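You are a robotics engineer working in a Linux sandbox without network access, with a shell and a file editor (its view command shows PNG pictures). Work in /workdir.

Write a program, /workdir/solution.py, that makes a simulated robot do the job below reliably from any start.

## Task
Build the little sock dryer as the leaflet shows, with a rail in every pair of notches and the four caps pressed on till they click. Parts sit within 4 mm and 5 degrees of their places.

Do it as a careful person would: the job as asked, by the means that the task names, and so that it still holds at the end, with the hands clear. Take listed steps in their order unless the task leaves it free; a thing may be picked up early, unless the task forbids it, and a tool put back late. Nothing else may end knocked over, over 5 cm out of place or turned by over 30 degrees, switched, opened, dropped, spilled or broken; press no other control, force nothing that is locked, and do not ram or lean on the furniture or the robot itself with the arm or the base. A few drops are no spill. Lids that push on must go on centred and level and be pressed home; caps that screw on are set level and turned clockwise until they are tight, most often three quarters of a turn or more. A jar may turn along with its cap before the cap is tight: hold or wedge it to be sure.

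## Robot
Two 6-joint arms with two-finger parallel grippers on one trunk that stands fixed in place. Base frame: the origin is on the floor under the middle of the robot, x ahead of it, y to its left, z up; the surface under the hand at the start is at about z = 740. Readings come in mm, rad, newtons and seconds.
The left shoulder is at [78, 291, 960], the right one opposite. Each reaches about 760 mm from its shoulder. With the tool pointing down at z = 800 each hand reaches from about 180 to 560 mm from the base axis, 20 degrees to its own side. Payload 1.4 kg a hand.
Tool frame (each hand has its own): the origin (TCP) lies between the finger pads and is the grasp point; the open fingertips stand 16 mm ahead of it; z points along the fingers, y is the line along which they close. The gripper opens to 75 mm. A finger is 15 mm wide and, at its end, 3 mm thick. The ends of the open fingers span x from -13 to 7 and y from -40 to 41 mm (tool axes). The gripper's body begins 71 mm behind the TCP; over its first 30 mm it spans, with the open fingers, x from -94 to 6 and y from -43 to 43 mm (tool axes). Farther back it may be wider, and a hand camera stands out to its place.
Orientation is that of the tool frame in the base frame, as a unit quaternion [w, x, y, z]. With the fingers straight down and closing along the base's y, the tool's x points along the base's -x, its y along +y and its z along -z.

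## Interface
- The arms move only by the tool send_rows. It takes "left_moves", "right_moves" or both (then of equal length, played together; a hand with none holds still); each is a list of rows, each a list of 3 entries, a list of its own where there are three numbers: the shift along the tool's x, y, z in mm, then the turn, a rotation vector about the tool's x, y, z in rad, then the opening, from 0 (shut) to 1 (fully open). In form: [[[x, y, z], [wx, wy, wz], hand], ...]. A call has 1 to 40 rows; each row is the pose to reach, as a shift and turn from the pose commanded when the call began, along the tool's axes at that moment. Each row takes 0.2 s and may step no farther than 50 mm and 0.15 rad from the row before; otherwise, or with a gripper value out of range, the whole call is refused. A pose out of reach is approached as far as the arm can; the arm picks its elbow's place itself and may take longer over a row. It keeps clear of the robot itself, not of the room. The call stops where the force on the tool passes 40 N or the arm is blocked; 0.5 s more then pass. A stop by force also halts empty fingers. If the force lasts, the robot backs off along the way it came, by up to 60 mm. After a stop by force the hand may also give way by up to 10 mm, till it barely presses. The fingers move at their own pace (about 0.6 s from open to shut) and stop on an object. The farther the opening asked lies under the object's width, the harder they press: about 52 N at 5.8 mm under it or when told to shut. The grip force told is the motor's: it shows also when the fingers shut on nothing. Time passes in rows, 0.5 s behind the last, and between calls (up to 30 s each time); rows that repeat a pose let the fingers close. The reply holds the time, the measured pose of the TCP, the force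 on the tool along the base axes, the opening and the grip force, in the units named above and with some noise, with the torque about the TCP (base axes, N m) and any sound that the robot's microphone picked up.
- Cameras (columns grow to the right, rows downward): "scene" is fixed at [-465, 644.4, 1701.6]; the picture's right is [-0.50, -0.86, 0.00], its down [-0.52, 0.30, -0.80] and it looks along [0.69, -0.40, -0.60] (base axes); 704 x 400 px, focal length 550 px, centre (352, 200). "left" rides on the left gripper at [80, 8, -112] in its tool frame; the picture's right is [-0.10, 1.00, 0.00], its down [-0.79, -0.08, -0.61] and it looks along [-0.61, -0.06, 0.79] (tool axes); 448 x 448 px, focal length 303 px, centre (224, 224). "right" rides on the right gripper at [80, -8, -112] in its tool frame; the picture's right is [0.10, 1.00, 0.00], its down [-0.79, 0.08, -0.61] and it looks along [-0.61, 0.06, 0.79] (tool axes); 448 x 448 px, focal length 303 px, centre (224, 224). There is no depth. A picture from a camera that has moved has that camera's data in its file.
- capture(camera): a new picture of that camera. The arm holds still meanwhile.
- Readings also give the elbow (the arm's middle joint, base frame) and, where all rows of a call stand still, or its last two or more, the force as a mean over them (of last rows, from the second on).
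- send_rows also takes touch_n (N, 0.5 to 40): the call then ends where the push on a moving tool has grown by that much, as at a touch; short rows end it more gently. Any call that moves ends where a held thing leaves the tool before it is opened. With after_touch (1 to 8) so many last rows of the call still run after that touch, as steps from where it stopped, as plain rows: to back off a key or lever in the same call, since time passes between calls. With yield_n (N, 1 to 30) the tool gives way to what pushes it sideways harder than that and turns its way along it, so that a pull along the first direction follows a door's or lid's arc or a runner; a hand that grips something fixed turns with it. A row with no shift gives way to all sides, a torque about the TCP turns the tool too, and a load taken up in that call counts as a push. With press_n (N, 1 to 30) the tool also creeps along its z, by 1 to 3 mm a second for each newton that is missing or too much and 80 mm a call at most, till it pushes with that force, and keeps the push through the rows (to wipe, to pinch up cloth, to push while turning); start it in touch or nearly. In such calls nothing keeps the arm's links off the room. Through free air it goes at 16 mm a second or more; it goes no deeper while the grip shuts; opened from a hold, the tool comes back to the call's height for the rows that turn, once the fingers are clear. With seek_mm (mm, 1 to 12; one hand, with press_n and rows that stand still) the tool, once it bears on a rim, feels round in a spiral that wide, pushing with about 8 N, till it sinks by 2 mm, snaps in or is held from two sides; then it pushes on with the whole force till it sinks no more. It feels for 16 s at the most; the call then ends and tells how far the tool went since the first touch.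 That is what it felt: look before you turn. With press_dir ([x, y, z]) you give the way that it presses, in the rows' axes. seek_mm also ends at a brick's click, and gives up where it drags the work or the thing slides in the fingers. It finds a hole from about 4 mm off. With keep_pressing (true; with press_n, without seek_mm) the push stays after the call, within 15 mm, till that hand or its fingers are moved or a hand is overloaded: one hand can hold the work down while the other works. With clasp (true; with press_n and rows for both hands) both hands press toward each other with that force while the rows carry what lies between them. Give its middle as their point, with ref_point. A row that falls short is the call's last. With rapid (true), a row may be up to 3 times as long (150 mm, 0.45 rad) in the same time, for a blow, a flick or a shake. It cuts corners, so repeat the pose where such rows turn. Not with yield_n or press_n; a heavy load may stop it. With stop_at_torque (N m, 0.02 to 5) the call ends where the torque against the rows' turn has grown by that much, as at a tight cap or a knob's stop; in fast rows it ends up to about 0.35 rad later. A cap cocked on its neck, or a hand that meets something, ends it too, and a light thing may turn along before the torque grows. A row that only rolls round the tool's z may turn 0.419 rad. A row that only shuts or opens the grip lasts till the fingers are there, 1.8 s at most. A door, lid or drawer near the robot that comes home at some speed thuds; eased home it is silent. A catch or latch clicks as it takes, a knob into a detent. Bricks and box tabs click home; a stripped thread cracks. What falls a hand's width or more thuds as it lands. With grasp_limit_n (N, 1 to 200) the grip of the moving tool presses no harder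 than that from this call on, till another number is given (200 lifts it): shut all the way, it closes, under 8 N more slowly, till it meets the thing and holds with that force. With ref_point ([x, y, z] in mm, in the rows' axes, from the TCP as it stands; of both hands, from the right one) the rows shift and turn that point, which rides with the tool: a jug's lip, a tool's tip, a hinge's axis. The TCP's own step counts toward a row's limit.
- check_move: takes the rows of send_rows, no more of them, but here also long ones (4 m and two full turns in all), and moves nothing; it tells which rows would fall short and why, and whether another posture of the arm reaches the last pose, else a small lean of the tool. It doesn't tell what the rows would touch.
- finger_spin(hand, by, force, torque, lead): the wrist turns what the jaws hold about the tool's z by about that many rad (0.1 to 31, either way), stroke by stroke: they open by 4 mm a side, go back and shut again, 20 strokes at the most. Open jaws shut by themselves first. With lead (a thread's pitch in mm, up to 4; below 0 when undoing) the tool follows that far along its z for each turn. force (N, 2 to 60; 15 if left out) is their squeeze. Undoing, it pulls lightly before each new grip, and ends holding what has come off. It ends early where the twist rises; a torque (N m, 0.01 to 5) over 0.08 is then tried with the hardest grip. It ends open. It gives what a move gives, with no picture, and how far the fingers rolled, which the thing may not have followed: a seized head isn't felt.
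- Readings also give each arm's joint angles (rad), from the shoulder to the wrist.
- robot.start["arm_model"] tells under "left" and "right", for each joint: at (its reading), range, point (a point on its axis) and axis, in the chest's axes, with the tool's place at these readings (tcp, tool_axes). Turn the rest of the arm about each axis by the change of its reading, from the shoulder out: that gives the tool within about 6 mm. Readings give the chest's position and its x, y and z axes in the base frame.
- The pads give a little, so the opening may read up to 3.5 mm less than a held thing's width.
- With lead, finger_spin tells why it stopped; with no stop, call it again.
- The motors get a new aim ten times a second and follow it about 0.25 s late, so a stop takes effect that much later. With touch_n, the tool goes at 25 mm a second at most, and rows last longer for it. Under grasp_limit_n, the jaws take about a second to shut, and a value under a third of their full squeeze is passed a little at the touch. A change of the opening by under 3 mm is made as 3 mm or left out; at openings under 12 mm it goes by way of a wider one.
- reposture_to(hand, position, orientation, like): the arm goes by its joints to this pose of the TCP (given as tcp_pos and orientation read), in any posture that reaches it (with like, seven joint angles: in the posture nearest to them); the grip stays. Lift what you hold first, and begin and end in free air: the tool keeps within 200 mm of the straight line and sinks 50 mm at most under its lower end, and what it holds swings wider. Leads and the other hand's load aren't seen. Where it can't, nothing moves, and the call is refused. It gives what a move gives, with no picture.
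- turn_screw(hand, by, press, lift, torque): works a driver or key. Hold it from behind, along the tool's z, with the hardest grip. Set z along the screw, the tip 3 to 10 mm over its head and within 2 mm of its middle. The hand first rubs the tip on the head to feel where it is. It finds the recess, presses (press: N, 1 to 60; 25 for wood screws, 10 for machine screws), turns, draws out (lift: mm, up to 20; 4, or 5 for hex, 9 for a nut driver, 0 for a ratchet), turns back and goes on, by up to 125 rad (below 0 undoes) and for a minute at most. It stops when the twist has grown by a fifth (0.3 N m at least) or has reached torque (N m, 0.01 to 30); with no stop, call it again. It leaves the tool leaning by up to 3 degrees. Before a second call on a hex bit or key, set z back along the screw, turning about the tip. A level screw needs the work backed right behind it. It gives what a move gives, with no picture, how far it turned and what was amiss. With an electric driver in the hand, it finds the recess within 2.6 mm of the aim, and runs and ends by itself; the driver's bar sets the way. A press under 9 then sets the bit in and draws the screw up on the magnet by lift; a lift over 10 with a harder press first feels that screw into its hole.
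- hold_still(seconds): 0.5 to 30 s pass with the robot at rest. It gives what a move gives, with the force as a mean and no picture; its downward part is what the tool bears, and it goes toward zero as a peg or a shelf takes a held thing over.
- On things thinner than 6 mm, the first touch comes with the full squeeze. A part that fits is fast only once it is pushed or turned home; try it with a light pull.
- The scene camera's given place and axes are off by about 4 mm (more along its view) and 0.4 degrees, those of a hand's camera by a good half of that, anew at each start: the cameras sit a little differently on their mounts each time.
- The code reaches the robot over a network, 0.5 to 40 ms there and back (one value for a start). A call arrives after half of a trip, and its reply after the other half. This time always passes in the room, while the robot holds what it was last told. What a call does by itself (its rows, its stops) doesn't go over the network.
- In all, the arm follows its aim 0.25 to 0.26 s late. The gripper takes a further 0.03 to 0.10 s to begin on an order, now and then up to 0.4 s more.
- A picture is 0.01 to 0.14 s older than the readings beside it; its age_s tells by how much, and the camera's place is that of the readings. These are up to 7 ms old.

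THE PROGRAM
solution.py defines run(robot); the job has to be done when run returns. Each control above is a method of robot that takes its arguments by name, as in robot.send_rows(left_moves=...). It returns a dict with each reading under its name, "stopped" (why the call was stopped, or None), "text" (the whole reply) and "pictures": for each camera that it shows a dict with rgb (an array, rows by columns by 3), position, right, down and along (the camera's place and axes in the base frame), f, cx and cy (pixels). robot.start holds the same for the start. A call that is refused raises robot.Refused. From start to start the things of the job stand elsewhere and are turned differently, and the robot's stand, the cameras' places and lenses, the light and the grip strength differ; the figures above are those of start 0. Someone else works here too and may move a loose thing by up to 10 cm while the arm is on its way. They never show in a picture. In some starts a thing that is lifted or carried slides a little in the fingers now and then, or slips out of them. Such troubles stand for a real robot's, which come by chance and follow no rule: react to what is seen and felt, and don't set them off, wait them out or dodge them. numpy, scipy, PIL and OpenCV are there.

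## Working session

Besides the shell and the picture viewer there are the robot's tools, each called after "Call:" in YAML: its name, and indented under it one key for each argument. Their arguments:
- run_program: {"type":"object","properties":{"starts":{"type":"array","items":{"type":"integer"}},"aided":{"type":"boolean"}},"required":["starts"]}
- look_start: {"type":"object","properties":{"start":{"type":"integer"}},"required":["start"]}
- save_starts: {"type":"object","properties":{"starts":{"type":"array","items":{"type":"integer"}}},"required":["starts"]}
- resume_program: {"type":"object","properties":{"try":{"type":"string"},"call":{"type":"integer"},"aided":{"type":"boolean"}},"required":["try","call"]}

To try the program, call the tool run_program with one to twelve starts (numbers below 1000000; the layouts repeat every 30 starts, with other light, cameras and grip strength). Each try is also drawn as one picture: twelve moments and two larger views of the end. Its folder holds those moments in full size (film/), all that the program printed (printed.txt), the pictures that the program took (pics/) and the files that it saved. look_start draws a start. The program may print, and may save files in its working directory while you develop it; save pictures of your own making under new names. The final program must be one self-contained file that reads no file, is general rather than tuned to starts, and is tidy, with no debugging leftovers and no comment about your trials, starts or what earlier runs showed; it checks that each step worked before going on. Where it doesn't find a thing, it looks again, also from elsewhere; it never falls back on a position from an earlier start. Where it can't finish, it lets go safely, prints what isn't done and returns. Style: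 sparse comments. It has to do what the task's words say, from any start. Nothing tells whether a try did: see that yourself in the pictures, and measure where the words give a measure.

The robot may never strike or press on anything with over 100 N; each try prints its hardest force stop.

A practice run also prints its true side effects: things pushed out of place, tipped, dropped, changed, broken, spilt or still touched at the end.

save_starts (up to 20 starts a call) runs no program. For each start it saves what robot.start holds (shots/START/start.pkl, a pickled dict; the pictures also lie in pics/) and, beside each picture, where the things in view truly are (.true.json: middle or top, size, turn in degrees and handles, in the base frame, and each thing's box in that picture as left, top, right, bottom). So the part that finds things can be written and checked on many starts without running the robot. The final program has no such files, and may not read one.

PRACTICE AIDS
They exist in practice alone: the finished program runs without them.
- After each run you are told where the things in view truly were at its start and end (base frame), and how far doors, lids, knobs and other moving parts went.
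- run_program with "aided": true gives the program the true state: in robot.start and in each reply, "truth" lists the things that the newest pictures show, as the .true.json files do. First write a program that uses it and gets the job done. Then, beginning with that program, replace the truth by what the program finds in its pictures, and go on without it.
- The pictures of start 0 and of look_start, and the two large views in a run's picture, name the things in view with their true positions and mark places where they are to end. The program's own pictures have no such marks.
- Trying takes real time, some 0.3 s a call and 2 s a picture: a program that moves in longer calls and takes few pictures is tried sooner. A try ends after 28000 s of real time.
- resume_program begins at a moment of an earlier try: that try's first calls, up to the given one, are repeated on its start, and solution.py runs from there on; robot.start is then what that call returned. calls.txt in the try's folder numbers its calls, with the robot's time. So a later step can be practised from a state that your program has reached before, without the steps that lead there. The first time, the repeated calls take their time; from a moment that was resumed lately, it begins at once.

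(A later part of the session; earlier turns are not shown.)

Call:
run_program:
  starts: [93,100,113,112,95,97,99,102,107,115]

```text
start 93: the program ran to its end; ended at 1483 s after 650 calls; force stops 1, the hardest at 40 N; side effects: none; picture: runs/022_start93/film.png
truly, at the start (base frame, mm): dryer base middle [472.0, 146.0, 760.0], turned -86.0 degrees; drying rail middle [437.0, 594.0, 771.0], turned -9.0 degrees; drying rail middle [432.0, 564.0, 771.0], turned -9.0 degrees; drying rail middle [428.0, 535.0, 771.0], turned -9.0 degrees; drying rail middle [423.0, 505.0, 771.0], turned -9.0 degrees; drying rail middle [418.0, 475.0, 771.0], turned -9.0 degrees; drying rail middle [414.0, 446.0, 771.0], turned -9.0 degrees; drying rail middle [409.0, 416.0, 771.0], turned -9.0 degrees; drying rail middle [405.0, 386.0, 771.0], turned -9.0 degrees; dryer upright middle [290.0, -270.0, 876.0], turned -90.0 degrees; dryer upright middle [360.0, -270.0, 876.0], turned -90.0 degrees; dryer upright middle [430.0, -270.0, 876.0], turned -90.0 degrees; dryer upright middle [500.0, -270.0, 876.0], turned -90.0 degrees; wide dryer arm middle [395.0, -75.0, 764.0], turned 0.0 degrees; wide dryer arm middle [395.0, -118.0, 764.0], turned 0.0 degrees; narrow dryer arm middle [395.0, -161.0, 764.0], turned 0.0 degrees
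truly, at the end (base frame, mm): dryer base middle [381.0, 124.0, 760.0], turned -25.0 degrees; drying rail middle [382.0, 123.0, 880.0], turned -25.0 degrees; drying rail middle [380.0, 124.0, 980.0], turned -25.0 degrees; drying rail middle [405.0, 178.0, 980.0], turned -25.0 degrees; drying rail middle [355.0, 69.0, 980.0], turned -25.0 degrees; drying rail middle [355.0, 69.0, 880.0], turned -25.0 degrees; drying rail middle [340.0, 38.0, 880.0], turned -25.0 degrees; drying rail middle [422.0, 209.0, 880.0], turned -25.0 degrees; drying rail middle [406.0, 178.0, 880.0], turned -25.0 degrees; dryer upright middle [511.0, 96.0, 873.0], turned -39.0 degrees; dryer upright middle [275.0, 205.0, 873.0], turned -24.0 degrees; dryer upright middle [486.0, 43.0, 873.0], turned -56.0 degrees; dryer upright middle [250.0, 152.0, 873.0], turned -24.0 degrees; wide dryer arm middle [263.0, 178.0, 876.0], turned 65.0 degrees; wide dryer arm middle [499.0, 69.0, 876.0], turned 65.0 degrees; narrow dryer arm middle [263.0, 178.0, 976.0], turned 65.0 degrees
The sock dryer is built.

start 100: the program ran to its end; ended at 1607 s after 731 calls; force stops 0; side effects: none; picture: runs/022_start100/film.png
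truly, at the start (base frame, mm): dryer base middle [591.0, 13.0, 760.0], turned 179.0 degrees; drying rail middle [485.0, 442.0, 771.0], turned 25.0 degrees; drying rail middle [498.0, 415.0, 771.0], turned 25.0 degrees; drying rail middle [511.0, 388.0, 771.0], turned 25.0 degrees; drying rail middle [523.0, 360.0, 771.0], turned 25.0 degrees; drying rail middle [536.0, 333.0, 771.0], turned 25.0 degrees; drying rail middle [548.0, 306.0, 771.0], turned 25.0 degrees; drying rail middle [561.0, 279.0, 771.0], turned 25.0 degrees; drying rail middle [574.0, 251.0, 771.0], turned 25.0 degrees; dryer upright middle [440.0, -370.0, 876.0], turned -90.0 degrees; dryer upright middle [510.0, -370.0, 876.0], turned -90.0 degrees; dryer upright middle [580.0, -370.0, 876.0], turned -90.0 degrees; dryer upright middle [650.0, -370.0, 876.0], turned -90.0 degrees; wide dryer arm middle [545.0, -175.0, 764.0], turned 0.0 degrees; wide dryer arm middle [545.0, -218.0, 764.0], turned 0.0 degrees; narrow dryer arm middle [696.0, -295.0, 764.0], turned -91.0 degrees
truly, at the end (base frame, mm): dryer base middle [496.0, 41.0, 760.0], turned 174.0 degrees; drying rail middle [490.0, -18.0, 880.0], turned -6.0 degrees; drying rail middle [496.0, 41.0, 880.0], turned -6.0 degrees; drying rail middle [503.0, 101.0, 880.0], turned -6.0 degrees; drying rail middle [502.0, 100.0, 980.0], turned -6.0 degrees; drying rail middle [488.0, -53.0, 880.0], turned -6.0 degrees; drying rail middle [496.0, 41.0, 980.0], turned -6.0 degrees; drying rail middle [490.0, -19.0, 980.0], turned -6.0 degrees; drying rail middle [507.0, 136.0, 880.0], turned -6.0 degrees; dryer upright middle [629.0, 56.0, 873.0], turned -38.0 degrees; dryer upright middle [622.0, -2.0, 873.0], turned -52.0 degrees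; dryer upright middle [370.0, 84.0, 873.0], turned -21.0 degrees; wide dryer arm middle [626.0, 27.0, 876.0], turned 84.0 degrees; wide dryer arm middle [367.0, 55.0, 876.0], turned 84.0 degrees; narrow dryer arm middle [367.0, 55.0, 976.0], turned -96.0 degrees; narrow dryer arm middle [626.0, 27.0, 976.0], turned 83.0 degrees
The sock dryer is built.

start 113: the program ran to its end; ended at 1488 s after 674 calls; force stops 0; side effects: none; picture: runs/022_start113/film.png
truly, at the start (base frame, mm): dryer base middle [558.0, 96.0, 760.0], turned -86.0 degrees; drying rail middle [498.0, 616.0, 771.0], turned -2.0 degrees; drying rail middle [497.0, 587.0, 771.0], turned -2.0 degrees; drying rail middle [496.0, 557.0, 771.0], turned -2.0 degrees; drying rail middle [495.0, 527.0, 771.0], turned -2.0 degrees; drying rail middle [494.0, 497.0, 771.0], turned -2.0 degrees; drying rail middle [493.0, 467.0, 771.0], turned -2.0 degrees; drying rail middle [492.0, 437.0, 771.0], turned -2.0 degrees; drying rail middle [490.0, 407.0, 771.0], turned -2.0 degrees; dryer upright middle [390.0, -320.0, 876.0], turned -90.0 degrees; dryer upright middle [460.0, -320.0, 876.0], turned -90.0 degrees; dryer upright middle [530.0, -320.0, 876.0], turned -90.0 degrees; dryer upright middle [600.0, -320.0, 876.0], turned -90.0 degrees; wide dryer arm middle [582.0, -101.0, 764.0], turned -1.0 degrees; wide dryer arm middle [495.0, -168.0, 764.0], turned 0.0 degrees; narrow dryer arm middle [495.0, -211.0, 764.0], turned 0.0 degrees
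truly, at the end (base frame, mm): dryer base middle [440.0, 111.0, 760.0], turned -63.0 degrees; drying rail middle [386.0, 84.0, 980.0], turned -63.0 degrees; drying rail middle [439.0, 112.0, 980.0], turned -63.0 degrees; drying rail middle [492.0, 140.0, 980.0], turned -63.0 degrees; drying rail middle [355.0, 68.0, 880.0], turned -63.0 degrees; drying rail middle [387.0, 83.0, 880.0], turned -63.0 degrees; drying rail middle [439.0, 112.0, 880.0], turned -63.0 degrees; drying rail middle [492.0, 139.0, 880.0], turned -63.0 degrees; drying rail middle [524.0, 155.0, 880.0], turned -63.0 degrees; dryer upright middle [405.0, 240.0, 873.0], turned 12.0 degrees; dryer upright middle [354.0, 213.0, 873.0], turned -33.0 degrees; dryer upright middle [525.0, 9.0, 873.0], turned -64.0 degrees; dryer upright middle [474.0, -18.0, 873.0], turned -62.0 degrees; wide dryer arm middle [380.0, 227.0, 876.0], turned 27.0 degrees; wide dryer arm middle [500.0, -4.0, 876.0], turned 28.0 degrees; narrow dryer arm middle [380.0, 227.0, 976.0], turned 27.0 degrees
The sock dryer is built.

start 112: the program ran to its end; ended at 1578 s after 741 calls; force stops 0; side effects: none; picture: runs/022_start112/film.png
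truly, at the start (base frame, mm): dryer base middle [560.0, 105.0, 760.0], turned -75.0 degrees; drying rail middle [486.0, 615.0, 771.0], turned 6.0 degrees; drying rail middle [489.0, 585.0, 771.0], turned 6.0 degrees; drying rail middle [492.0, 556.0, 771.0], turned 6.0 degrees; drying rail middle [495.0, 526.0, 771.0], turned 6.0 degrees; drying rail middle [498.0, 496.0, 771.0], turned 6.0 degrees; drying rail middle [501.0, 466.0, 771.0], turned 6.0 degrees; drying rail middle [504.0, 436.0, 771.0], turned 6.0 degrees; drying rail middle [507.0, 406.0, 771.0], turned 6.0 degrees; dryer upright middle [390.0, -320.0, 876.0], turned -90.0 degrees; dryer upright middle [460.0, -320.0, 876.0], turned -90.0 degrees; dryer upright middle [530.0, -320.0, 876.0], turned -90.0 degrees; dryer upright middle [600.0, -320.0, 876.0], turned -90.0 degrees; wide dryer arm middle [495.0, -125.0, 764.0], turned 0.0 degrees; wide dryer arm middle [495.0, -168.0, 764.0], turned 0.0 degrees; narrow dryer arm middle [495.0, -211.0, 764.0], turned 0.0 degrees
truly, at the end (base frame, mm): dryer base middle [473.0, 84.0, 760.0], turned -44.0 degrees; drying rail middle [515.0, 128.0, 980.0], turned -44.0 degrees; drying rail middle [473.0, 85.0, 980.0], turned -44.0 degrees; drying rail middle [431.0, 42.0, 980.0], turned -44.0 degrees; drying rail middle [408.0, 16.0, 880.0], turned -44.0 degrees; drying rail middle [432.0, 41.0, 880.0], turned -44.0 degrees; drying rail middle [474.0, 84.0, 880.0], turned -44.0 degrees; drying rail middle [517.0, 126.0, 880.0], turned -44.0 degrees; drying rail middle [540.0, 152.0, 880.0], turned -44.0 degrees; dryer upright middle [587.0, 15.0, 873.0], turned -55.0 degrees; dryer upright middle [546.0, -27.0, 873.0], turned -56.0 degrees; dryer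 upright middle [360.0, 154.0, 873.0], turned -33.0 degrees; wide dryer arm middle [567.0, -6.0, 876.0], turned 46.0 degrees; wide dryer arm middle [380.0, 175.0, 876.0], turned 46.0 degrees; narrow dryer arm middle [566.0, -7.0, 976.0], turned 46.0 degrees; narrow dryer arm middle [380.0, 175.0, 976.0], turned 46.0 degrees
The sock dryer is built.

start 95: the program ran to its end; ended at 1893 s after 818 calls; force stops 0; side effects: none; picture: runs/022_start95/film.png
truly, at the start (base frame, mm): dryer base middle [598.0, 38.0, 760.0], turned 2.0 degrees; drying rail middle [493.0, 446.0, 771.0], turned 14.0 degrees; drying rail middle [500.0, 417.0, 771.0], turned 14.0 degrees; drying rail middle [507.0, 387.0, 771.0], turned 14.0 degrees; drying rail middle [514.0, 358.0, 771.0], turned 14.0 degrees; drying rail middle [521.0, 329.0, 771.0], turned 14.0 degrees; drying rail middle [528.0, 300.0, 771.0], turned 14.0 degrees; drying rail middle [535.0, 271.0, 771.0], turned 14.0 degrees; drying rail middle [542.0, 242.0, 771.0], turned 14.0 degrees; dryer upright middle [440.0, -370.0, 876.0], turned -90.0 degrees; dryer upright middle [510.0, -370.0, 876.0], turned -90.0 degrees; dryer upright middle [580.0, -370.0, 876.0], turned -90.0 degrees; dryer upright middle [650.0, -370.0, 876.0], turned -90.0 degrees; wide dryer arm middle [697.0, -137.0, 762.0], turned 21.0 degrees; wide dryer arm middle [545.0, -218.0, 764.0], turned 0.0 degrees; narrow dryer arm middle [545.0, -261.0, 764.0], turned 0.0 degrees
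truly, at the end (base frame, mm): dryer base middle [537.0, 4.0, 760.0], turned -26.0 degrees; drying rail middle [562.0, 59.0, 880.0], turned -26.0 degrees; drying rail middle [511.0, -50.0, 880.0], turned -26.0 degrees; drying rail middle [538.0, 4.0, 880.0], turned -26.0 degrees; drying rail middle [511.0, -50.0, 980.0], turned -26.0 degrees; drying rail middle [537.0, 4.0, 980.0], turned -26.0 degrees; drying rail middle [563.0, 58.0, 980.0], turned -26.0 degrees; drying rail middle [578.0, 90.0, 880.0], turned -26.0 degrees; drying rail middle [496.0, -82.0, 880.0], turned -26.0 degrees; dryer upright middle [667.0, -26.0, 873.0], turned -39.0 degrees; dryer upright middle [641.0, -78.0, 873.0], turned -57.0 degrees; dryer upright middle [432.0, 87.0, 873.0], turned -39.0 degrees; dryer upright middle [407.0, 34.0, 873.0], turned -40.0 degrees; wide dryer arm middle [420.0, 61.0, 876.0], turned 64.0 degrees; wide dryer arm middle [654.0, -52.0, 876.0], turned 64.0 degrees; narrow dryer arm middle [420.0, 61.0, 976.0], turned 64.0 degrees
The sock dryer is built.

start 97: the program ran to its end; ended at 1573 s after 709 calls; force stops 0; side effects: none; picture: runs/022_start97/film.png
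truly, at the start (base frame, mm): dryer base middle [488.0, 109.0, 760.0], turned -24.0 degrees; drying rail middle [439.0, 607.0, 771.0], turned -2.0 degrees; drying rail middle [438.0, 577.0, 771.0], turned -2.0 degrees; drying rail middle [438.0, 547.0, 771.0], turned -2.0 degrees; drying rail middle [437.0, 517.0, 771.0], turned -2.0 degrees; drying rail middle [436.0, 487.0, 771.0], turned -2.0 degrees; drying rail middle [435.0, 457.0, 771.0], turned -2.0 degrees; drying rail middle [434.0, 427.0, 771.0], turned -2.0 degrees; drying rail middle [434.0, 397.0, 771.0], turned -2.0 degrees; dryer upright middle [340.0, -320.0, 876.0], turned -90.0 degrees; dryer upright middle [410.0, -320.0, 876.0], turned -90.0 degrees; dryer upright middle [480.0, -320.0, 876.0], turned -90.0 degrees; dryer upright middle [550.0, -320.0, 876.0], turned -90.0 degrees; wide dryer arm middle [445.0, -125.0, 764.0], turned 0.0 degrees; wide dryer arm middle [591.0, -169.0, 764.0], turned -1.0 degrees; narrow dryer arm middle [445.0, -211.0, 764.0], turned 0.0 degrees
truly, at the end (base frame, mm): dryer base middle [415.0, 92.0, 760.0], turned -35.0 degrees; drying rail middle [380.0, 42.0, 879.0], turned -35.0 degrees; drying rail middle [415.0, 91.0, 880.0], turned -35.0 degrees; drying rail middle [448.0, 141.0, 981.0], turned -34.0 degrees; drying rail middle [413.0, 92.0, 981.0], turned -34.0 degrees; drying rail middle [378.0, 43.0, 981.0], turned -34.0 degrees; drying rail middle [360.0, 14.0, 878.0], turned -35.0 degrees; drying rail middle [448.0, 141.0, 881.0], turned -35.0 degrees; drying rail middle [469.0, 169.0, 882.0], turned -35.0 degrees; dryer upright middle [538.0, 41.0, 873.0], turned -64.0 degrees; dryer upright middle [325.0, 189.0, 874.0], turned -25.0 degrees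; dryer upright middle [505.0, -6.0, 873.0], turned -49.0 degrees; dryer upright middle [292.0, 142.0, 874.0], turned -42.0 degrees; wide dryer arm middle [308.0, 165.0, 875.0], turned 55.0 degrees; wide dryer arm middle [521.0, 18.0, 876.0], turned 55.0 degrees; narrow dryer arm middle [521.0, 18.0, 976.0], turned 55.0 degrees
The sock dryer is built.

start 99: the simulator could not run this start; take another

start 102: the program ran to its end; ended at 1720 s after 749 calls; force stops 1, the hardest at 40 N; side effects: none; picture: runs/022_start102/film.png
truly, at the start (base frame, mm): dryer base middle [534.0, 86.0, 760.0], turned 90.0 degrees; drying rail middle [560.0, 552.0, 771.0], turned -10.0 degrees; drying rail middle [554.0, 523.0, 771.0], turned -10.0 degrees; drying rail middle [549.0, 493.0, 771.0], turned -10.0 degrees; drying rail middle [544.0, 464.0, 771.0], turned -10.0 degrees; drying rail middle [538.0, 434.0, 771.0], turned -10.0 degrees; drying rail middle [533.0, 405.0, 771.0], turned -10.0 degrees; drying rail middle [528.0, 375.0, 771.0], turned -10.0 degrees; drying rail middle [522.0, 346.0, 771.0], turned -10.0 degrees; dryer upright middle [390.0, -320.0, 876.0], turned -90.0 degrees; dryer upright middle [460.0, -320.0, 876.0], turned -90.0 degrees; dryer upright middle [530.0, -320.0, 876.0], turned -90.0 degrees; dryer upright middle [600.0, -320.0, 876.0], turned -90.0 degrees; wide dryer arm middle [495.0, -125.0, 764.0], turned 0.0 degrees; wide dryer arm middle [495.0, -168.0, 764.0], turned 0.0 degrees; narrow dryer arm middle [495.0, -211.0, 764.0], turned 0.0 degrees
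truly, at the end (base frame, mm): dryer base middle [458.0, 99.0, 760.0], turned 141.0 degrees; drying rail middle [419.0, 53.0, 980.0], turned -39.0 degrees; drying rail middle [458.0, 99.0, 980.0], turned -39.0 degrees; drying rail middle [496.0, 146.0, 980.0], turned -39.0 degrees; drying rail middle [398.0, 25.0, 880.0], turned -39.0 degrees; drying rail middle [422.0, 52.0, 880.0], turned -39.0 degrees; drying rail middle [460.0, 98.0, 880.0], turned -39.0 degrees; drying rail middle [497.0, 145.0, 880.0], turned -39.0 degrees; drying rail middle [518.0, 173.0, 880.0], turned -39.0 degrees; dryer upright middle [577.0, 39.0, 873.0], turned -52.0 degrees; dryer upright middle [339.0, 158.0, 873.0], turned -8.0 degrees; dryer upright middle [376.0, 203.0, 873.0], turned 20.0 degrees; dryer upright middle [541.0, -6.0, 873.0], turned -71.0 degrees; wide dryer arm middle [559.0, 17.0, 876.0], turned 51.0 degrees; wide dryer arm middle [357.0, 181.0, 876.0], turned 51.0 degrees; narrow dryer arm middle [559.0, 17.0, 976.0], turned 51.0 degrees
The sock dryer is built.

start 107: the program ran to its end; ended at 1588 s after 704 calls; force stops 0; side effects: none; picture: runs/022_start107/film.png
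truly, at the start (base frame, mm): dryer base middle [478.0, 196.0, 760.0], turned -88.0 degrees; drying rail middle [447.0, 655.0, 771.0], turned -9.0 degrees; drying rail middle [442.0, 625.0, 771.0], turned -9.0 degrees; drying rail middle [437.0, 596.0, 771.0], turned -9.0 degrees; drying rail middle [433.0, 566.0, 771.0], turned -9.0 degrees; drying rail middle [428.0, 537.0, 771.0], turned -9.0 degrees; drying rail middle [423.0, 507.0, 771.0], turned -9.0 degrees; drying rail middle [418.0, 477.0, 771.0], turned -9.0 degrees; drying rail middle [414.0, 448.0, 771.0], turned -9.0 degrees; dryer upright middle [340.0, -220.0, 876.0], turned -90.0 degrees; dryer upright middle [410.0, -220.0, 876.0], turned -90.0 degrees; dryer upright middle [480.0, -220.0, 876.0], turned -90.0 degrees; dryer upright middle [550.0, -220.0, 876.0], turned -90.0 degrees; wide dryer arm middle [445.0, -25.0, 764.0], turned 0.0 degrees; wide dryer arm middle [445.0, -68.0, 764.0], turned 0.0 degrees; narrow dryer arm middle [629.0, -55.0, 752.0], turned 88.0 degrees
truly, at the end (base frame, mm): dryer base middle [425.0, 181.0, 760.0], turned -36.0 degrees; drying rail middle [481.0, 257.0, 880.0], turned -36.0 degrees; drying rail middle [461.0, 229.0, 880.0], turned -36.0 degrees; drying rail middle [426.0, 180.0, 880.0], turned -36.0 degrees; drying rail middle [368.0, 105.0, 880.0], turned -36.0 degrees; drying rail middle [459.0, 230.0, 980.0], turned -36.0 degrees; drying rail middle [389.0, 133.0, 980.0], turned -36.0 degrees; drying rail middle [390.0, 132.0, 880.0], turned -36.0 degrees; drying rail middle [425.0, 181.0, 980.0], turned -36.0 degrees; dryer upright middle [547.0, 127.0, 873.0], turned -50.0 degrees; dryer upright middle [337.0, 281.0, 873.0], turned -94.0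 degrees; dryer upright middle [512.0, 80.0, 873.0], turned -68.0 degrees; dryer upright middle [303.0, 234.0, 873.0], turned -37.0 degrees; wide dryer arm middle [320.0, 258.0, 876.0], turned 54.0 degrees; wide dryer arm middle [530.0, 104.0, 876.0], turned 53.0 degrees; narrow dryer arm middle [320.0, 258.0, 976.0], turned 54.0 degrees
The sock dryer is built.

start 115: the program ran to its end; ended at 1542 s after 693 calls; force stops 0; side effects: none; picture: runs/022_start115/film.png
truly, at the start (base frame, mm): dryer base middle [485.0, 57.0, 760.0], turned 104.0 degrees; drying rail middle [498.0, 505.0, 771.0], turned -8.0 degrees; drying rail middle [493.0, 475.0, 771.0], turned -8.0 degrees; drying rail middle [489.0, 445.0, 771.0], turned -8.0 degrees; drying rail middle [485.0, 416.0, 771.0], turned -8.0 degrees; drying rail middle [480.0, 386.0, 771.0], turned -8.0 degrees; drying rail middle [476.0, 356.0, 771.0], turned -8.0 degrees; drying rail middle [472.0, 327.0, 771.0], turned -8.0 degrees; drying rail middle [467.0, 297.0, 771.0], turned -8.0 degrees; dryer upright middle [340.0, -370.0, 876.0], turned -90.0 degrees; dryer upright middle [410.0, -370.0, 876.0], turned -90.0 degrees; dryer upright middle [480.0, -370.0, 876.0], turned -90.0 degrees; dryer upright middle [550.0, -370.0, 876.0], turned -90.0 degrees; wide dryer arm middle [445.0, -175.0, 764.0], turned 0.0 degrees; wide dryer arm middle [445.0, -218.0, 764.0], turned 0.0 degrees; narrow dryer arm middle [630.0, -355.0, 752.0], turned -83.0 degrees
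truly, at the end (base frame, mm): dryer base middle [422.0, 41.0, 760.0], turned 136.0 degrees; drying rail middle [465.0, 83.0, 980.0], turned -44.0 degrees; drying rail middle [423.0, 40.0, 980.0], turned -44.0 degrees; drying rail middle [381.0, -3.0, 980.0], turned -44.0 degrees; drying rail middle [381.0, -2.0, 880.0], turned -43.0 degrees; drying rail middle [356.0, -26.0, 880.0], turned -44.0 degrees; drying rail middle [423.0, 41.0, 880.0], turned -44.0 degrees; drying rail middle [463.0, 85.0, 880.0], turned -44.0 degrees; drying rail middle [487.0, 111.0, 880.0], turned -44.0 degrees; dryer upright middle [536.0, -27.0, 873.0], turned -43.0 degrees; dryer upright middle [348.0, 152.0, 873.0], turned -13.0 degrees; dryer upright middle [496.0, -69.0, 873.0], turned -43.0 degrees; dryer upright middle [308.0, 110.0, 873.0], turned -15.0 degrees; wide dryer arm middle [517.0, -48.0, 876.0], turned 47.0 degrees; wide dryer arm middle [328.0, 131.0, 876.0], turned 47.0 degrees; narrow dryer arm middle [328.0, 131.0, 976.0], turned 47.0 degrees
The sock dryer is built.
```

```bash
cd /workdir; for s in 93 100 113 112 95 97 102 107 115; do echo "== $s"; dev/lg 022 $s | grep -v -E "MOVE|heard snap|REPLY stopped" | cut -c1-120; dev/lg 022 $s | grep -c RELAY; done
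```

```text
== 93
[339] NOTE audit [4, 4, 4, 4, 4] [0.6 0.7 1.  1.8 0.9]
[484] STOPPED stopped in row 4 (right hand): the force on the tool passed its limit at 40 N (the readings are from after
[484] TROUBLE the right arm was stopped (stopped in row 4 (right hand): the force on the tool passed its limit at 40 N (
[649] NOTE audit [4, 3, 4, 4, 4, 4, 4, 4] [0.9 0.9 1.3 1.4 1.2 0.8 1.  0.8]
[650] CHECKPOINT END clock 1483 real 1874 cpu 271
3
== 100
[143] STUCK 31.9
[388] NOTE audit [4, 4, 4, 4, 4] [1.5 0.8 0.4 1.6 0.4]
[441] STUCK 36.0
[555] STOPPED stopped in row 10 (right hand): the arm was blocked; the commanded pose is now the measured one
[557] STOPPED stopped in row 6 (right hand): the arm was blocked; the commanded pose is now the measured one
[729] NOTE audit [4, 4, 4, 4, 3, 4, 4, 4] [1.5 1.  0.8 0.6 1.1 0.6 1.1 0.8]
[731] CHECKPOINT END clock 1607 real 2041 cpu 306
5
== 113
[219] STUCK 100.0
[390] NOTE audit [4, 4, 4, 4, 4] [1.3 1.4 1.1 0.7 1. ]
[673] NOTE audit [4, 4, 4, 4, 4, 3, 4, 4] [1.7 1.3 1.3 1.3 1.1 0.5 0.4 0.4]
[674] CHECKPOINT END clock 1488 real 1938 cpu 266
1
== 112
[87] STUCK 31.9
[254] STUCK 100.0
[421] NOTE audit [4, 4, 4, 4, 4] [1.3 1.3 1.1 1.  1.2]
[444] STUCK 36.0
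[462] STUCK 36.0
[473] STUCK 36.0
[740] NOTE audit [4, 4, 4, 4, 4, 2, 4, 4] [2.1 2.  1.  0.9 1.1 0.6 2.1 1.1]
[741] CHECKPOINT END clock 1578 real 2022 cpu 264
2
== 95
[270] TROUBLE the wide is not where it was
[470] NOTE audit [4, 4, 4, 4, 4] [0.6 1.3 0.9 0.5 1.1]
[485] TROUBLE the narrow was not gripped
[647] STOPPED stopped in row 7 (right hand): the arm was blocked; the commanded pose is now the measured one
[649] STOPPED stopped in row 8 (right hand): the arm was blocked; the commanded pose is now the measured one
[651] STOPPED stopped in row 10 (right hand): the arm was blocked; the commanded pose is now the measured one
[674] STOPPED stopped in row 7 (right hand): the arm was blocked; the commanded pose is now the measured one
[676] STOPPED stopped in row 5 (right hand): the arm was blocked; the commanded pose is now the measured one
[678] STOPPED stopped in row 8 (right hand): the arm was blocked; the commanded pose is now the measured one
[817] NOTE audit [4, 4, 4, 4, 4, 4, 4, 4] [0.9 0.9 0.9 1.  0.9 0.3 0.7 1.9]
[818] CHECKPOINT END clock 1893 real 2238 cpu 335
7
== 97
[242] STUCK 100.0
[254] STUCK 100.0
[261] NOTE far from command [ -7.9  49.6  44.2  -9.2 170.2  70.6]
[410] NOTE audit [4, 4, 4, 4, 4] [1.2 1.  1.4 1.1 1. ]
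[458] STUCK 36.0
[475] STUCK 36.0
[545] STOPPED stopped in row 7 (left hand): the arm was blocked; the commanded pose is now the measured one
[707] NOTE audit [3, 4, 4, 4, 4, 4, 4, 4] [0.4 1.3 1.3 0.7 1.1 0.8 1.2 1.2]
[709] CHECKPOINT END clock 1574 real 2039 cpu 283
3
== 102
[28] STOPPED stopped in row 5 (left hand): the force on the tool passed its limit at 40 N (the readings are from after t
[87] TROUBLE the upright is not where it was
[202] STUCK 100.0
[212] STUCK 100.0
[226] STOPPED stopped in row 7 (right hand): the held thing left the tool; the commanded pose is now the measured one
[226] TROUBLE the wide slipped out of the fingers
[226] DROPPED
[421] NOTE audit [4, 4, 4, 4, 4] [0.7 0.4 0.5 0.6 0.8]
[547] STOPPED stopped in row 10 (left hand): the arm was blocked; the commanded pose is now the measured one
[605] TROUBLE the cap is not where it was
[638] STOPPED stopped in row 5 (right hand): the arm was blocked (hand on something outside); the commanded pose is now 
[640] STOPPED stopped in row 5 (right hand): the arm was blocked (hand on something outside); the commanded pose is now 
[642] STOPPED stopped in row 6 (right hand): the arm was blocked (hand on something outside); the commanded pose is now 
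[651] TROUBLE the cap is not home
[747] NOTE audit [4, 4, 4, 3, 4, 4, 4, 4] [0.6 0.7 0.8 1.  1.2 1.  1.2 1.4]
[749] CHECKPOINT END clock 1720 real 2081 cpu 293
2
== 107
[361] NOTE audit [4, 4, 4, 4, 4] [1.5 1.4 1.1 0.9 0.8]
[702] NOTE audit [4, 4, 4, 4, 4, 4, 4, 3] [1.  1.2 1.5 1.3 0.6 0.6 2.8 1.4]
[704] CHECKPOINT END clock 1588 real 1972 cpu 273
4
== 115
[373] NOTE audit [4, 4, 4, 4, 4] [0.8 0.7 0.7 1.  1. ]
[691] NOTE audit [4, 4, 4, 3, 4, 4, 4, 4] [0.7 0.5 0.4 1.1 1.6 0.8 0.8 1.1]
[693] CHECKPOINT END clock 1542 real 1959 cpu 269
3
```

View /workdir/runs/022_start97/film.png

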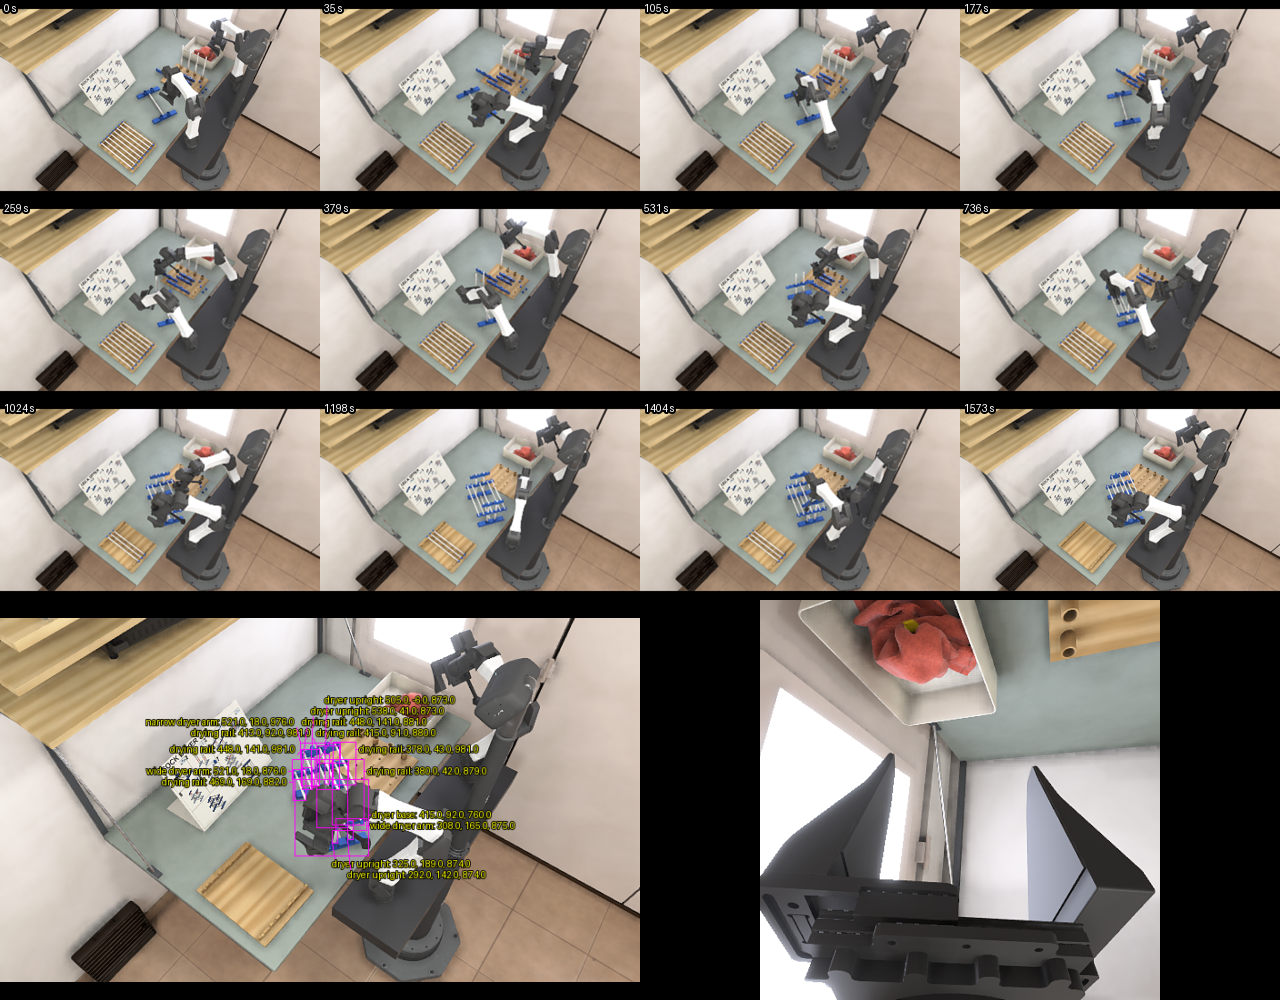

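```bash
cd /workdir && X="see |travel" W=150 dev/lg 022 97 218 275; echo; X="see |travel" W=150 dev/lg 022 102 180 240
```

```text
[223] take at [-0.6 0.3 -0.1 0.4 0.1 -0.2]
[224] gap 11.3 12.0
[228] doubt 1.07 misfit [ -1.2 -0.5 150.6 -0.5 0.7 -0.8]
[229] watch expects 0.60 of 17
[230] doubt 0.52 misfit [ -0.7 -0.7 150.6 -0.7 0.5 -1. ]
[233] settle 0.70 [ 0. 0.2 139.5 -0.5 0. -0.5]
[234] push to 127.5 F 0 [ 0. -2.1 126.8 -0.3 0. -0.2] f [0.9 4.5 1.3]
[236] doubt 0.55 misfit [ 0.6 -1.3 108.7 0.1 0.2 -0.1]
[236] watch expects 0.42 of 17
[237] doubt 0.39 misfit [ 0.6 -1.3 108.4 0.1 0.2 -0.1]
[238] settle 0.63 [ 0.4 -0.4 104.2 0.1 0.2 -0.2]
[239] push to 92.2 F 0 [ 6. 0.5 100.2 0. -1.6 0.1] f [0.6 1.9 4.8]
[240] push to 91.5 F 0 [ 5.7 1. 99.2 0.2 -1.5 0.1] f [-0.7 -0.6 4.5]
[241] push to 94.2 F 2 [ 3.8 0.5 98.9 -0.1 -1. 0.1] f [-1.1 -2.8 0.3]
[242] push to 93.9 F 3 [ 3.2 0.7 97.8 0.1 -0.8 0.1] f [-0.9 0.7 6.8]
[242] STUCK 100.0
[244] doubt 1.30 misfit [ 2.4 -0.1 109.9 -0.7 0. -0. ]
[245] watch expects 0.57 of 17
[246] doubt 0.54 misfit [ 1.7 -0.8 112.3 -0.8 -0.6 -0.4]
[247] watch expects 0.50 of 16
[248] doubt 0.44 misfit [ 1.7 -0.8 112.6 -0.6 -0.6 -0.5]
[250] settle 0.72 [ 0.5 0.3 105.6 0.2 -0.4 0.1]
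[251] push to 93.6 F 0 [ 4.5 -0.2 101.4 -0.1 -1.2 0.3] f [ 1.3 -0.4 2.9]
[252] push to 91.5 F 0 [ 5. 0.2 101.4 -0. -1.4 0. ] f [-0.4 -0.8 3.5]
[253] push to 96.4 F 2 [ 3.9 0.3 101. 0. -0.8 -0. ] f [-1.4 -3.7 2. ]
[254] push to 96.0 F 3 [ 3.3 0.4 100.3 0. -0.8 0. ] f [0.7 2.5 7. ]
[254] STUCK 100.0
[259] examine 4.35 [-0.8 -0.5 0. 0.1 0. 0.3] [0.1 0. ]
[260] examine 4.35 [-0.8 -0.5 0. 0.1 0. 0.3] [0. 0.]
[261] NOTE far from command [ -7.9 49.6 44.2 -9.2 170.2 70.6]
[261] watch expects 0.85 of 16
[262] examine 4.35 [-0.8 -0.5 0. 0.1 0. 0.3] [0.1 0. ]
[270] guess wide 0.08/167 [318.1 163.5 988.7] [-0. 0.2 1. ] yaw 54
[270] guess wide 0.11/198 [321.4 149.3 987.6] [ 0.1 -0.5 0.9] yaw 50
[270] guess wide 0.95/1579 [316.7 160.3 874.9] [ 0. -0. 1.] yaw 54
[270] guess wide 0.95/1586 [316.7 160.4 874.9] [ 0. -0. 1.] yaw 54
[270] guess wide 0.33/559 [311.6 164.3 890.2] [ 0. -0. 1.] yaw 55
[270] guess wide 0.44/740 [312.2 163.5 889.6] [-0.1 -0. 1. ] yaw 51
[270] guess wide 0.21/386 [306. 169.7 908.9] [-0. -0.1 1. ] yaw 54
[270] guess wide 0.04/71 [323.7 162.3 932.6] [ 0. -0.2 1. ] yaw 56
[270] guess wide 0.16/313 [303. 170.3 937.3] [-0. 0.4 0.9] yaw 53
[270] guess wide 0.08/156 [297.3 175.1 962.4] [ 0.2 -0.1 1. ] yaw 51
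[270] guess wide 0.06/121 [314.7 162.1 989.4] [0. 0.2 1. ] yaw 59
[270] guess wide 0.06/95 [342.6 167.3 993.6] [ 0.2 -0.1 1. ] yaw 55
[270] guess wide 0.09/173 [ 318.1 158.6 1002.9] [0. 0. 1.] yaw 54
[270] guess wide 0.08/162 [ 322. 168.9 1004.2] [-0. 0.1 1. ] yaw 52
[270] guess wide 0.06/116 [ 311.5 169.8 1009.5] [ 0.1 -0.1 1. ] yaw 54
[270] guess wide 0.28/308 [348.2 129.1 775.7] [ 0. -0.1 1. ] yaw 51
[270] guess wide 0.16/167 [351.4 126.9 758.9] [-0. 1. 0.1] yaw -130
[270] guess wide 0.25/238 [349.3 129.4 773. ] [ 0.1 0.1 -1. ] yaw 52
[270] guess wide 0.95/1585 [316.7 160.3 874.8] [ 0. -0. 1.] yaw 54
[270] guess wide 0.77/1183 [316.8 160.3 874.6] [ 0. 0. -1.] yaw 54
[270] CHECKPOINT rail clock 647 real 946 cpu 160
[270] MOVE left ra0 cost 1.4 w 8 tilt 12>12 at [-3.7 0. 5.3] to [478.6 163.7 880.2]
[275] take at [-0.6 -2. -0.4 -0.2 0.5 -0.2]

[181] take at [ 0.5 0.1 -0.4 -0.2 -0.8 -0. ]
[182] gap 11.2 12.0
[186] doubt 1.03 misfit [ -2.3 -0.4 148.9 0.1 0.9 0.6]
[187] watch expects 0.71 of 17
[188] doubt 0.52 misfit [ -0.7 -1.2 148.7 -0.4 0.5 0.1]
[191] settle 0.55 [ 0.3 -0.4 140.3 -0. 0.4 -0. ]
[192] push to 128.3 F 0 [ 0. 1.8 123.9 0.3 0.3 0.4] f [5.7 2.5 1.1]
[193] doubt 0.59 misfit [ -0.6 2.4 123.4 0.4 0.4 0.3]
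[193] watch expects 0.45 of 17
[194] doubt 0.41 misfit [ -0.2 2.2 123.5 0.3 0.4 0.1]
[198] settle 0.61 [ 0.2 -0.5 105.5 -0.3 -0.1 -0.3]
[199] push to 93.5 F 0 [ 3.9 0.5 98.7 0.4 -1. -0.4] f [ 0. -0.2 1.9]
[200] push to 91.5 F 0 [ 4. -0.1 97.9 0.3 -1.1 -0.5] f [1.5 0.9 4.4]
[201] push to 92.9 F 2 [ 4.5 -0.2 98.2 0.2 -0.8 -0.3] f [-4.8 -2.3 -0.1]
[202] push to 93.2 F 3 [ 0.4 0.2 97.5 0.1 -0.5 -0.2] f [4.1 1. 4.7]
[202] STUCK 100.0
[204] doubt 1.70 misfit [ 0.7 0.4 116.1 -0.2 -0.5 -0.1]
[204] watch expects 0.63 of 17
[205] doubt 0.56 misfit [ 0.3 0.2 115.7 -0.3 -0.6 -0.3]
[208] settle 0.80 [ -0.5 0.3 106.7 -0.2 -0.1 -0.3]
[209] push to 94.7 F 0 [ 2. 1.7 99.4 0.2 -0.7 -0.1] f [-0.2 0. 2.6]
[210] push to 91.5 F 0 [ 3.4 -0.2 98.5 0.1 -1.2 -0.3] f [-0.3 0.7 1.9]
[211] push to 93.5 F 2 [ 3.3 -0.9 98.2 0. -1. -0.4] f [-5.6 -2.5 0.1]
[212] push to 93.2 F 3 [ 2.7 -0.9 97.4 0. -0.8 -0.3] f [-1.5 -0.4 4.9]
[212] STUCK 100.0
[217] examine 0.86 [ 0.1 -0.2 -0.1 -0.6 0.1 -1.2] [-0.1 -0.2]
[218] examine 0.45 [-0. -0.3 -0.3 -0.3 0. -1. ] [-0.3 -0.3]
[218] CHECKPOINT wide clock 503 real 730 cpu 118
[218] MOVE right wi0 cost 4.3 w 12 tilt 48>48 at [-64.6 0. 20.5] to [350. 187.3 862.9]
[223] take at [-0.6 -1.3 -1. -0.2 -0.1 -0. ]
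[224] gap 11.2 12.0
[226] STOPPED stopped in row 7 (right hand): the held thing left the tool; the commanded pose is now the measured one
[226] REPLY stopped in row 7 (right hand) the held thing left the tool; the commanded pose is now the measured one
[226] TROUBLE the wide slipped out of the fingers
[226] DROPPED
[234] guess wide 0.29/320 [ 556.4 -136.5 757.2] [-0. 0. 1.] yaw 1
[234] guess wide 0.54/767 [ 564.4 -136.8 762.9] [-0. 0. 1.] yaw 2
[234] guess wide 0.13/83 [ 563.4 -155.2 982.9] [0.4 0.1 0.9] yaw 1
[234] guess wide 0.91/1529 [ 505.7 -138.8 763.9] [0. 0. 1.] yaw 2
[234] guess wide 0.89/1696 [ 505.8 -138.8 763.7] [-0. -0. 1.] yaw -178
[234] guess wide 0.25/477 [ 506.6 -136.9 765.5] [ 0. 1. -0.] yaw 1
[234] guess wide 0.78/1371 [ 505.8 -138.8 763.6] [-0. -0. -1.] yaw 2
[234] guess wide 0.89/1692 [ 505.7 -138.8 763.8] [-0. -0. 1.] yaw -178
[234] guess wide 0.77/1346 [ 505.7 -138.8 763.7] [ 0. 0. -1.] yaw -178
[234] MOVE right wi0 cost 5.8 w 12 tilt 30>30 at [-104.2 0. 22.7] to [350.1 187.6 862.8]
[239] take at [-0.3 -0.1 -0.5 -0.1 0.1 -0.2]
[240] gap 11.2 12.0
```

```bash
cd /workdir && W=190 dev/lg 022 102 18 48 | grep -v guess; echo; W=190 dev/lg 022 93 468 492 | grep -v guess; echo; W=150 dev/lg 022 97 255 263
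```

```text
[19] travel right 2 clear 40
[21] travel right 2 clear 40
[23] travel right 2 clear 40
[24] anchor [61.7 49.8 57.6 90.9 26.1 42.5 69.2 69.7]
[24] see l ba0:0.83/1000
[24] see r ba0:0.90/654
[24] see r ba0:0.90/605
[24] see l ba0:0.89/607
[24] see l ba0:0.86/529
[24] see l ba0:0.85/724
[24] see r ba0:0.87/405
[24] holder tray 2.4382064 [528.3 458.1 740. ] 170.17
[24] holder board 3.4824142 [ 493.7 -309. 740. ] 1.77
[24] see l ba0:0.87/405 tr0:0.96/403 ra0:0.98/249 ra1:0.98/291 ra2:0.99/303 ra3:0.99/305 ra4:0.99/306 ra5:1.00/307 ra6:1.00/309 ra7:1.00/313
[24] see l ba0:0.87/405 bo0:0.89/42 tr0:0.97/383 ra0:0.97/113 ra1:0.94/120 ra2:0.97/144 ra3:0.98/175 ra4:0.97/202 ra5:0.97/271 ra6:0.99/285 ra7:0.99/284
[24] see l ba0:0.87/405 bo0:0.99/157 tr0:0.77/257 wi0:0.97/148 wi1:0.95/215 na1:0.96/55 ra6:0.99/361 ra7:0.99/347
[24] see l ba0:0.87/405 bo0:0.96/467 tr0:0.78/201 up0:0.84/69 wi0:0.91/197 wi1:0.95/241 na0:0.93/60 na1:0.95/73 ra5:0.99/118 ra6:0.99/320 ra7:0.99/329
[24] see r ba0:0.87/405 bo0:0.83/605 up0:0.74/293 up1:0.92/135 up2:0.90/60 up3:0.92/52 wi0:0.94/380 wi1:0.94/402 na0:0.94/259 na1:0.92/265
[24] see r ba0:0.87/405 bo0:0.87/682 up0:0.93/268 up1:0.79/70 up2:1.00/65 up3:1.00/42 wi0:0.93/146 wi1:0.95/224 na0:0.92/224 na1:0.94/226
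[24] see r ba0:0.87/405 bo0:0.92/647 tr0:0.74/114 up0:0.76/175 up1:0.64/78 up2:0.90/64 up3:0.21/39 wi0:0.95/97 wi1:0.88/206 na0:0.96/251 na1:0.89/202 ra6:0.77/32 ra7:0.91/41
[24] see r ba0:0.87/405 bo0:0.91/523 tr0:0.75/168 up0:0.95/207 up1:0.82/199 up2:0.83/153 up3:0.67/58 wi0:0.92/343 wi1:0.93/322 na0:0.96/295 na1:0.93/259 ra0:0.98/158 ra1:0.99/159 ra2:0.99/15
[24] stock wide 0.88 1169.51
[24] stock wide 0.91 1483.33
[24] stock narrow 0.92 1006.71
[24] stock narrow 0.89 973.67
[24] stock rail 0.97 504.89
[24] stock rail 0.97 553.54
[24] stock rail 0.97 590.67
[24] stock rail 0.98 627.05
[24] stock rail 0.98 653.46
[24] stock rail 0.98 837.49
[24] stock rail 0.98 1436.36
[24] stock rail 0.99 1468.66
[24] edge [0. 0. 0. 0. 0. 0. 0. 0. 0. 0. 0.3 1. 1. 1. 1. 1. 1. 1. 1. 1. 1. 1. 1. 1. 1. 1. 1. 1. 1. 1. 1. 1. 1. 1. 1. ]
[24] MOVE left ba0 RELAY cost 10.3 w 12 tilt 0>0 at [-2.5 0. 19.1] to [444.9 109. 740. ]
[25] travel left 2 clear 29
[27] see l ba0:0.95/638
[28] STOPPED stopped in row 5 (left hand): the force on the tool passed its limit at 40 N (the readings are from after the stop); the commanded pose is now the measured one
[28] REPLY stopped in row 5 (left hand) the force on the tool passed its limit at 40 N (the readings are from after the stop); the commanded pose is now the measured one
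[28] travel left 7 clear -1
[32] see l ba0:0.94/1236 bo0:0.96/162 tr0:1.00/45 wi1:0.97/233
[32] travel left 2 clear 40
[34] see l ba0:0.94/1012 bo0:0.95/467 tr0:1.00/104 up1:0.86/34 up2:0.84/45 wi0:0.90/187 wi1:0.95/279 na0:0.84/117 na1:0.79/120 ra7:1.00/92
[34] find again base 1.8500229 [(np.float64(0.9340530981996004), np.float64(2065.034284884932)), (np.float64(0.9340525285956766), np.float64(2065.0502641053645))]
[34] see l ba0:0.92/1235 bo0:0.96/162 tr0:0.96/45 wi1:0.96/235
[34] see l ba0:0.94/1012 bo0:0.94/467 tr0:1.00/104 up1:0.89/34 up2:0.84/45 wi0:0.90/187 wi1:0.96/279 na0:0.84/117 na1:0.81/120 ra7:1.00/92
[34] MOVE left ba0 RELAY cost 11.6 w 12 tilt 15>15 at [-5. 0. 18.1] to [448.3 111.5 740. ]
[35] travel left 2 clear 34
[37] see l ba0:0.94/689 bo0:0.70/81 wi1:0.66/157
[42] take at [-1.8 0.2 -2. -0.1 0.1 0.4]
[43] gap 11.2 12.0
[45] slid [ 7. -1. -1.9 0.7 -1.9 -2.7]

[471] settle 0.53 [ 0.4 -0.3 14.7 0. 0.1 0.3]
[472] push to 2.7 F 0 [-0.5 0. 2.2 -0. -0.1 0.4] f [ 1.6 -1.8 1.4]
[473] push to 1.0 F 8 [-0.9 0.3 -0.5 0. 0.1 0.3] f [0.7 0.3 8.7]
[474] push to -1.5 F 11 [ 2. -1. -1. -0. -0.6 -0.3] f [-0.5 -1.1 13.6]
[475] push to -2.0 F 14 [ 1. -1.4 -2.8 -0. 0.1 -0.6] f [-0.6 -0.6 13.4]
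[476] REPLY heard snap
[476] push to -3.8 F 17 [ 0.4 -1.3 -4.4 -0. -0.7 -0.1] f [ 0.5 -1. 18.3]
[479] CHECKPOINT cap clock 1133 real 1520 cpu 234
[479] MOVE right ca0 cost 11.6 w 17 tilt 40>40 at [-4.2 -7.2 19.1] to [480.3 46.6 989.7]
[480] travel left 4 clear 22
[481] travel right 5 clear 3
[483] see r bo0:0.65/534
[484] STOPPED stopped in row 4 (right hand): the force on the tool passed its limit at 40 N (the readings are from after the stop); the commanded pose is now the measured one
[484] REPLY stopped in row 4 (right hand) the force on the tool passed its limit at 40 N (the readings are from after the stop); the commanded pose is now the measured one
[484] TROUBLE the right arm was stopped (stopped in row 4 (right hand): the force on the tool passed its limit at 40 N (the readings are from after the stop); the commanded pose is now the m
[484] MOVE right ca0 cost 16.6 w 17 tilt 40>40 at [-4.2 -7.2 19.1] to [480.3 46.6 989.7]
[484] travel right 9 clear 2
[487] see r bo0:0.66/517
[489] take at [-1.5 0.3 -0.7 0.2 0. 0.1]
[490] gap 15.7 16.8
[491] travel right 7 clear 15

[259] see l ba0:0.81/957 bo0:0.75/400 up0:0.91/114 up1:0.69/259 up2:0.83/151 up3:0.72/286 wi0:0.98/296 wi1:0.00/515 na0:0.61/157 na1:0.68/234
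[259] examine 4.35 [-0.8 -0.5 0. 0.1 0. 0.3] [0.1 0. ]
[260] see r ba0:0.91/189 tr0:0.59/263 up1:0.58/120 up3:0.31/326 wi0:1.00/53 wi1:0.10/255 ra0:0.83/276 ra1:0.77/266 ra2:0.74/260 ra3:0.79/252 ra4:0.82/
[260] examine 4.35 [-0.8 -0.5 0. 0.1 0. 0.3] [0. 0.]
[260] travel left 6 clear 22
[261] NOTE far from command [ -7.9 49.6 44.2 -9.2 170.2 70.6]
[261] watch expects 0.85 of 16
[262] see l ba0:0.85/1121 bo0:0.80/336 up0:0.91/118 up1:0.11/203 up2:0.98/109 up3:0.41/243 wi0:0.99/114 wi1:0.22/350 na1:0.95/48 ca0:0.99/41 ca1:0.96/
[262] examine 4.35 [-0.8 -0.5 0. 0.1 0. 0.3] [0.1 0. ]
[262] travel right 2 clear 34
[263] travel left 10 clear -9
```

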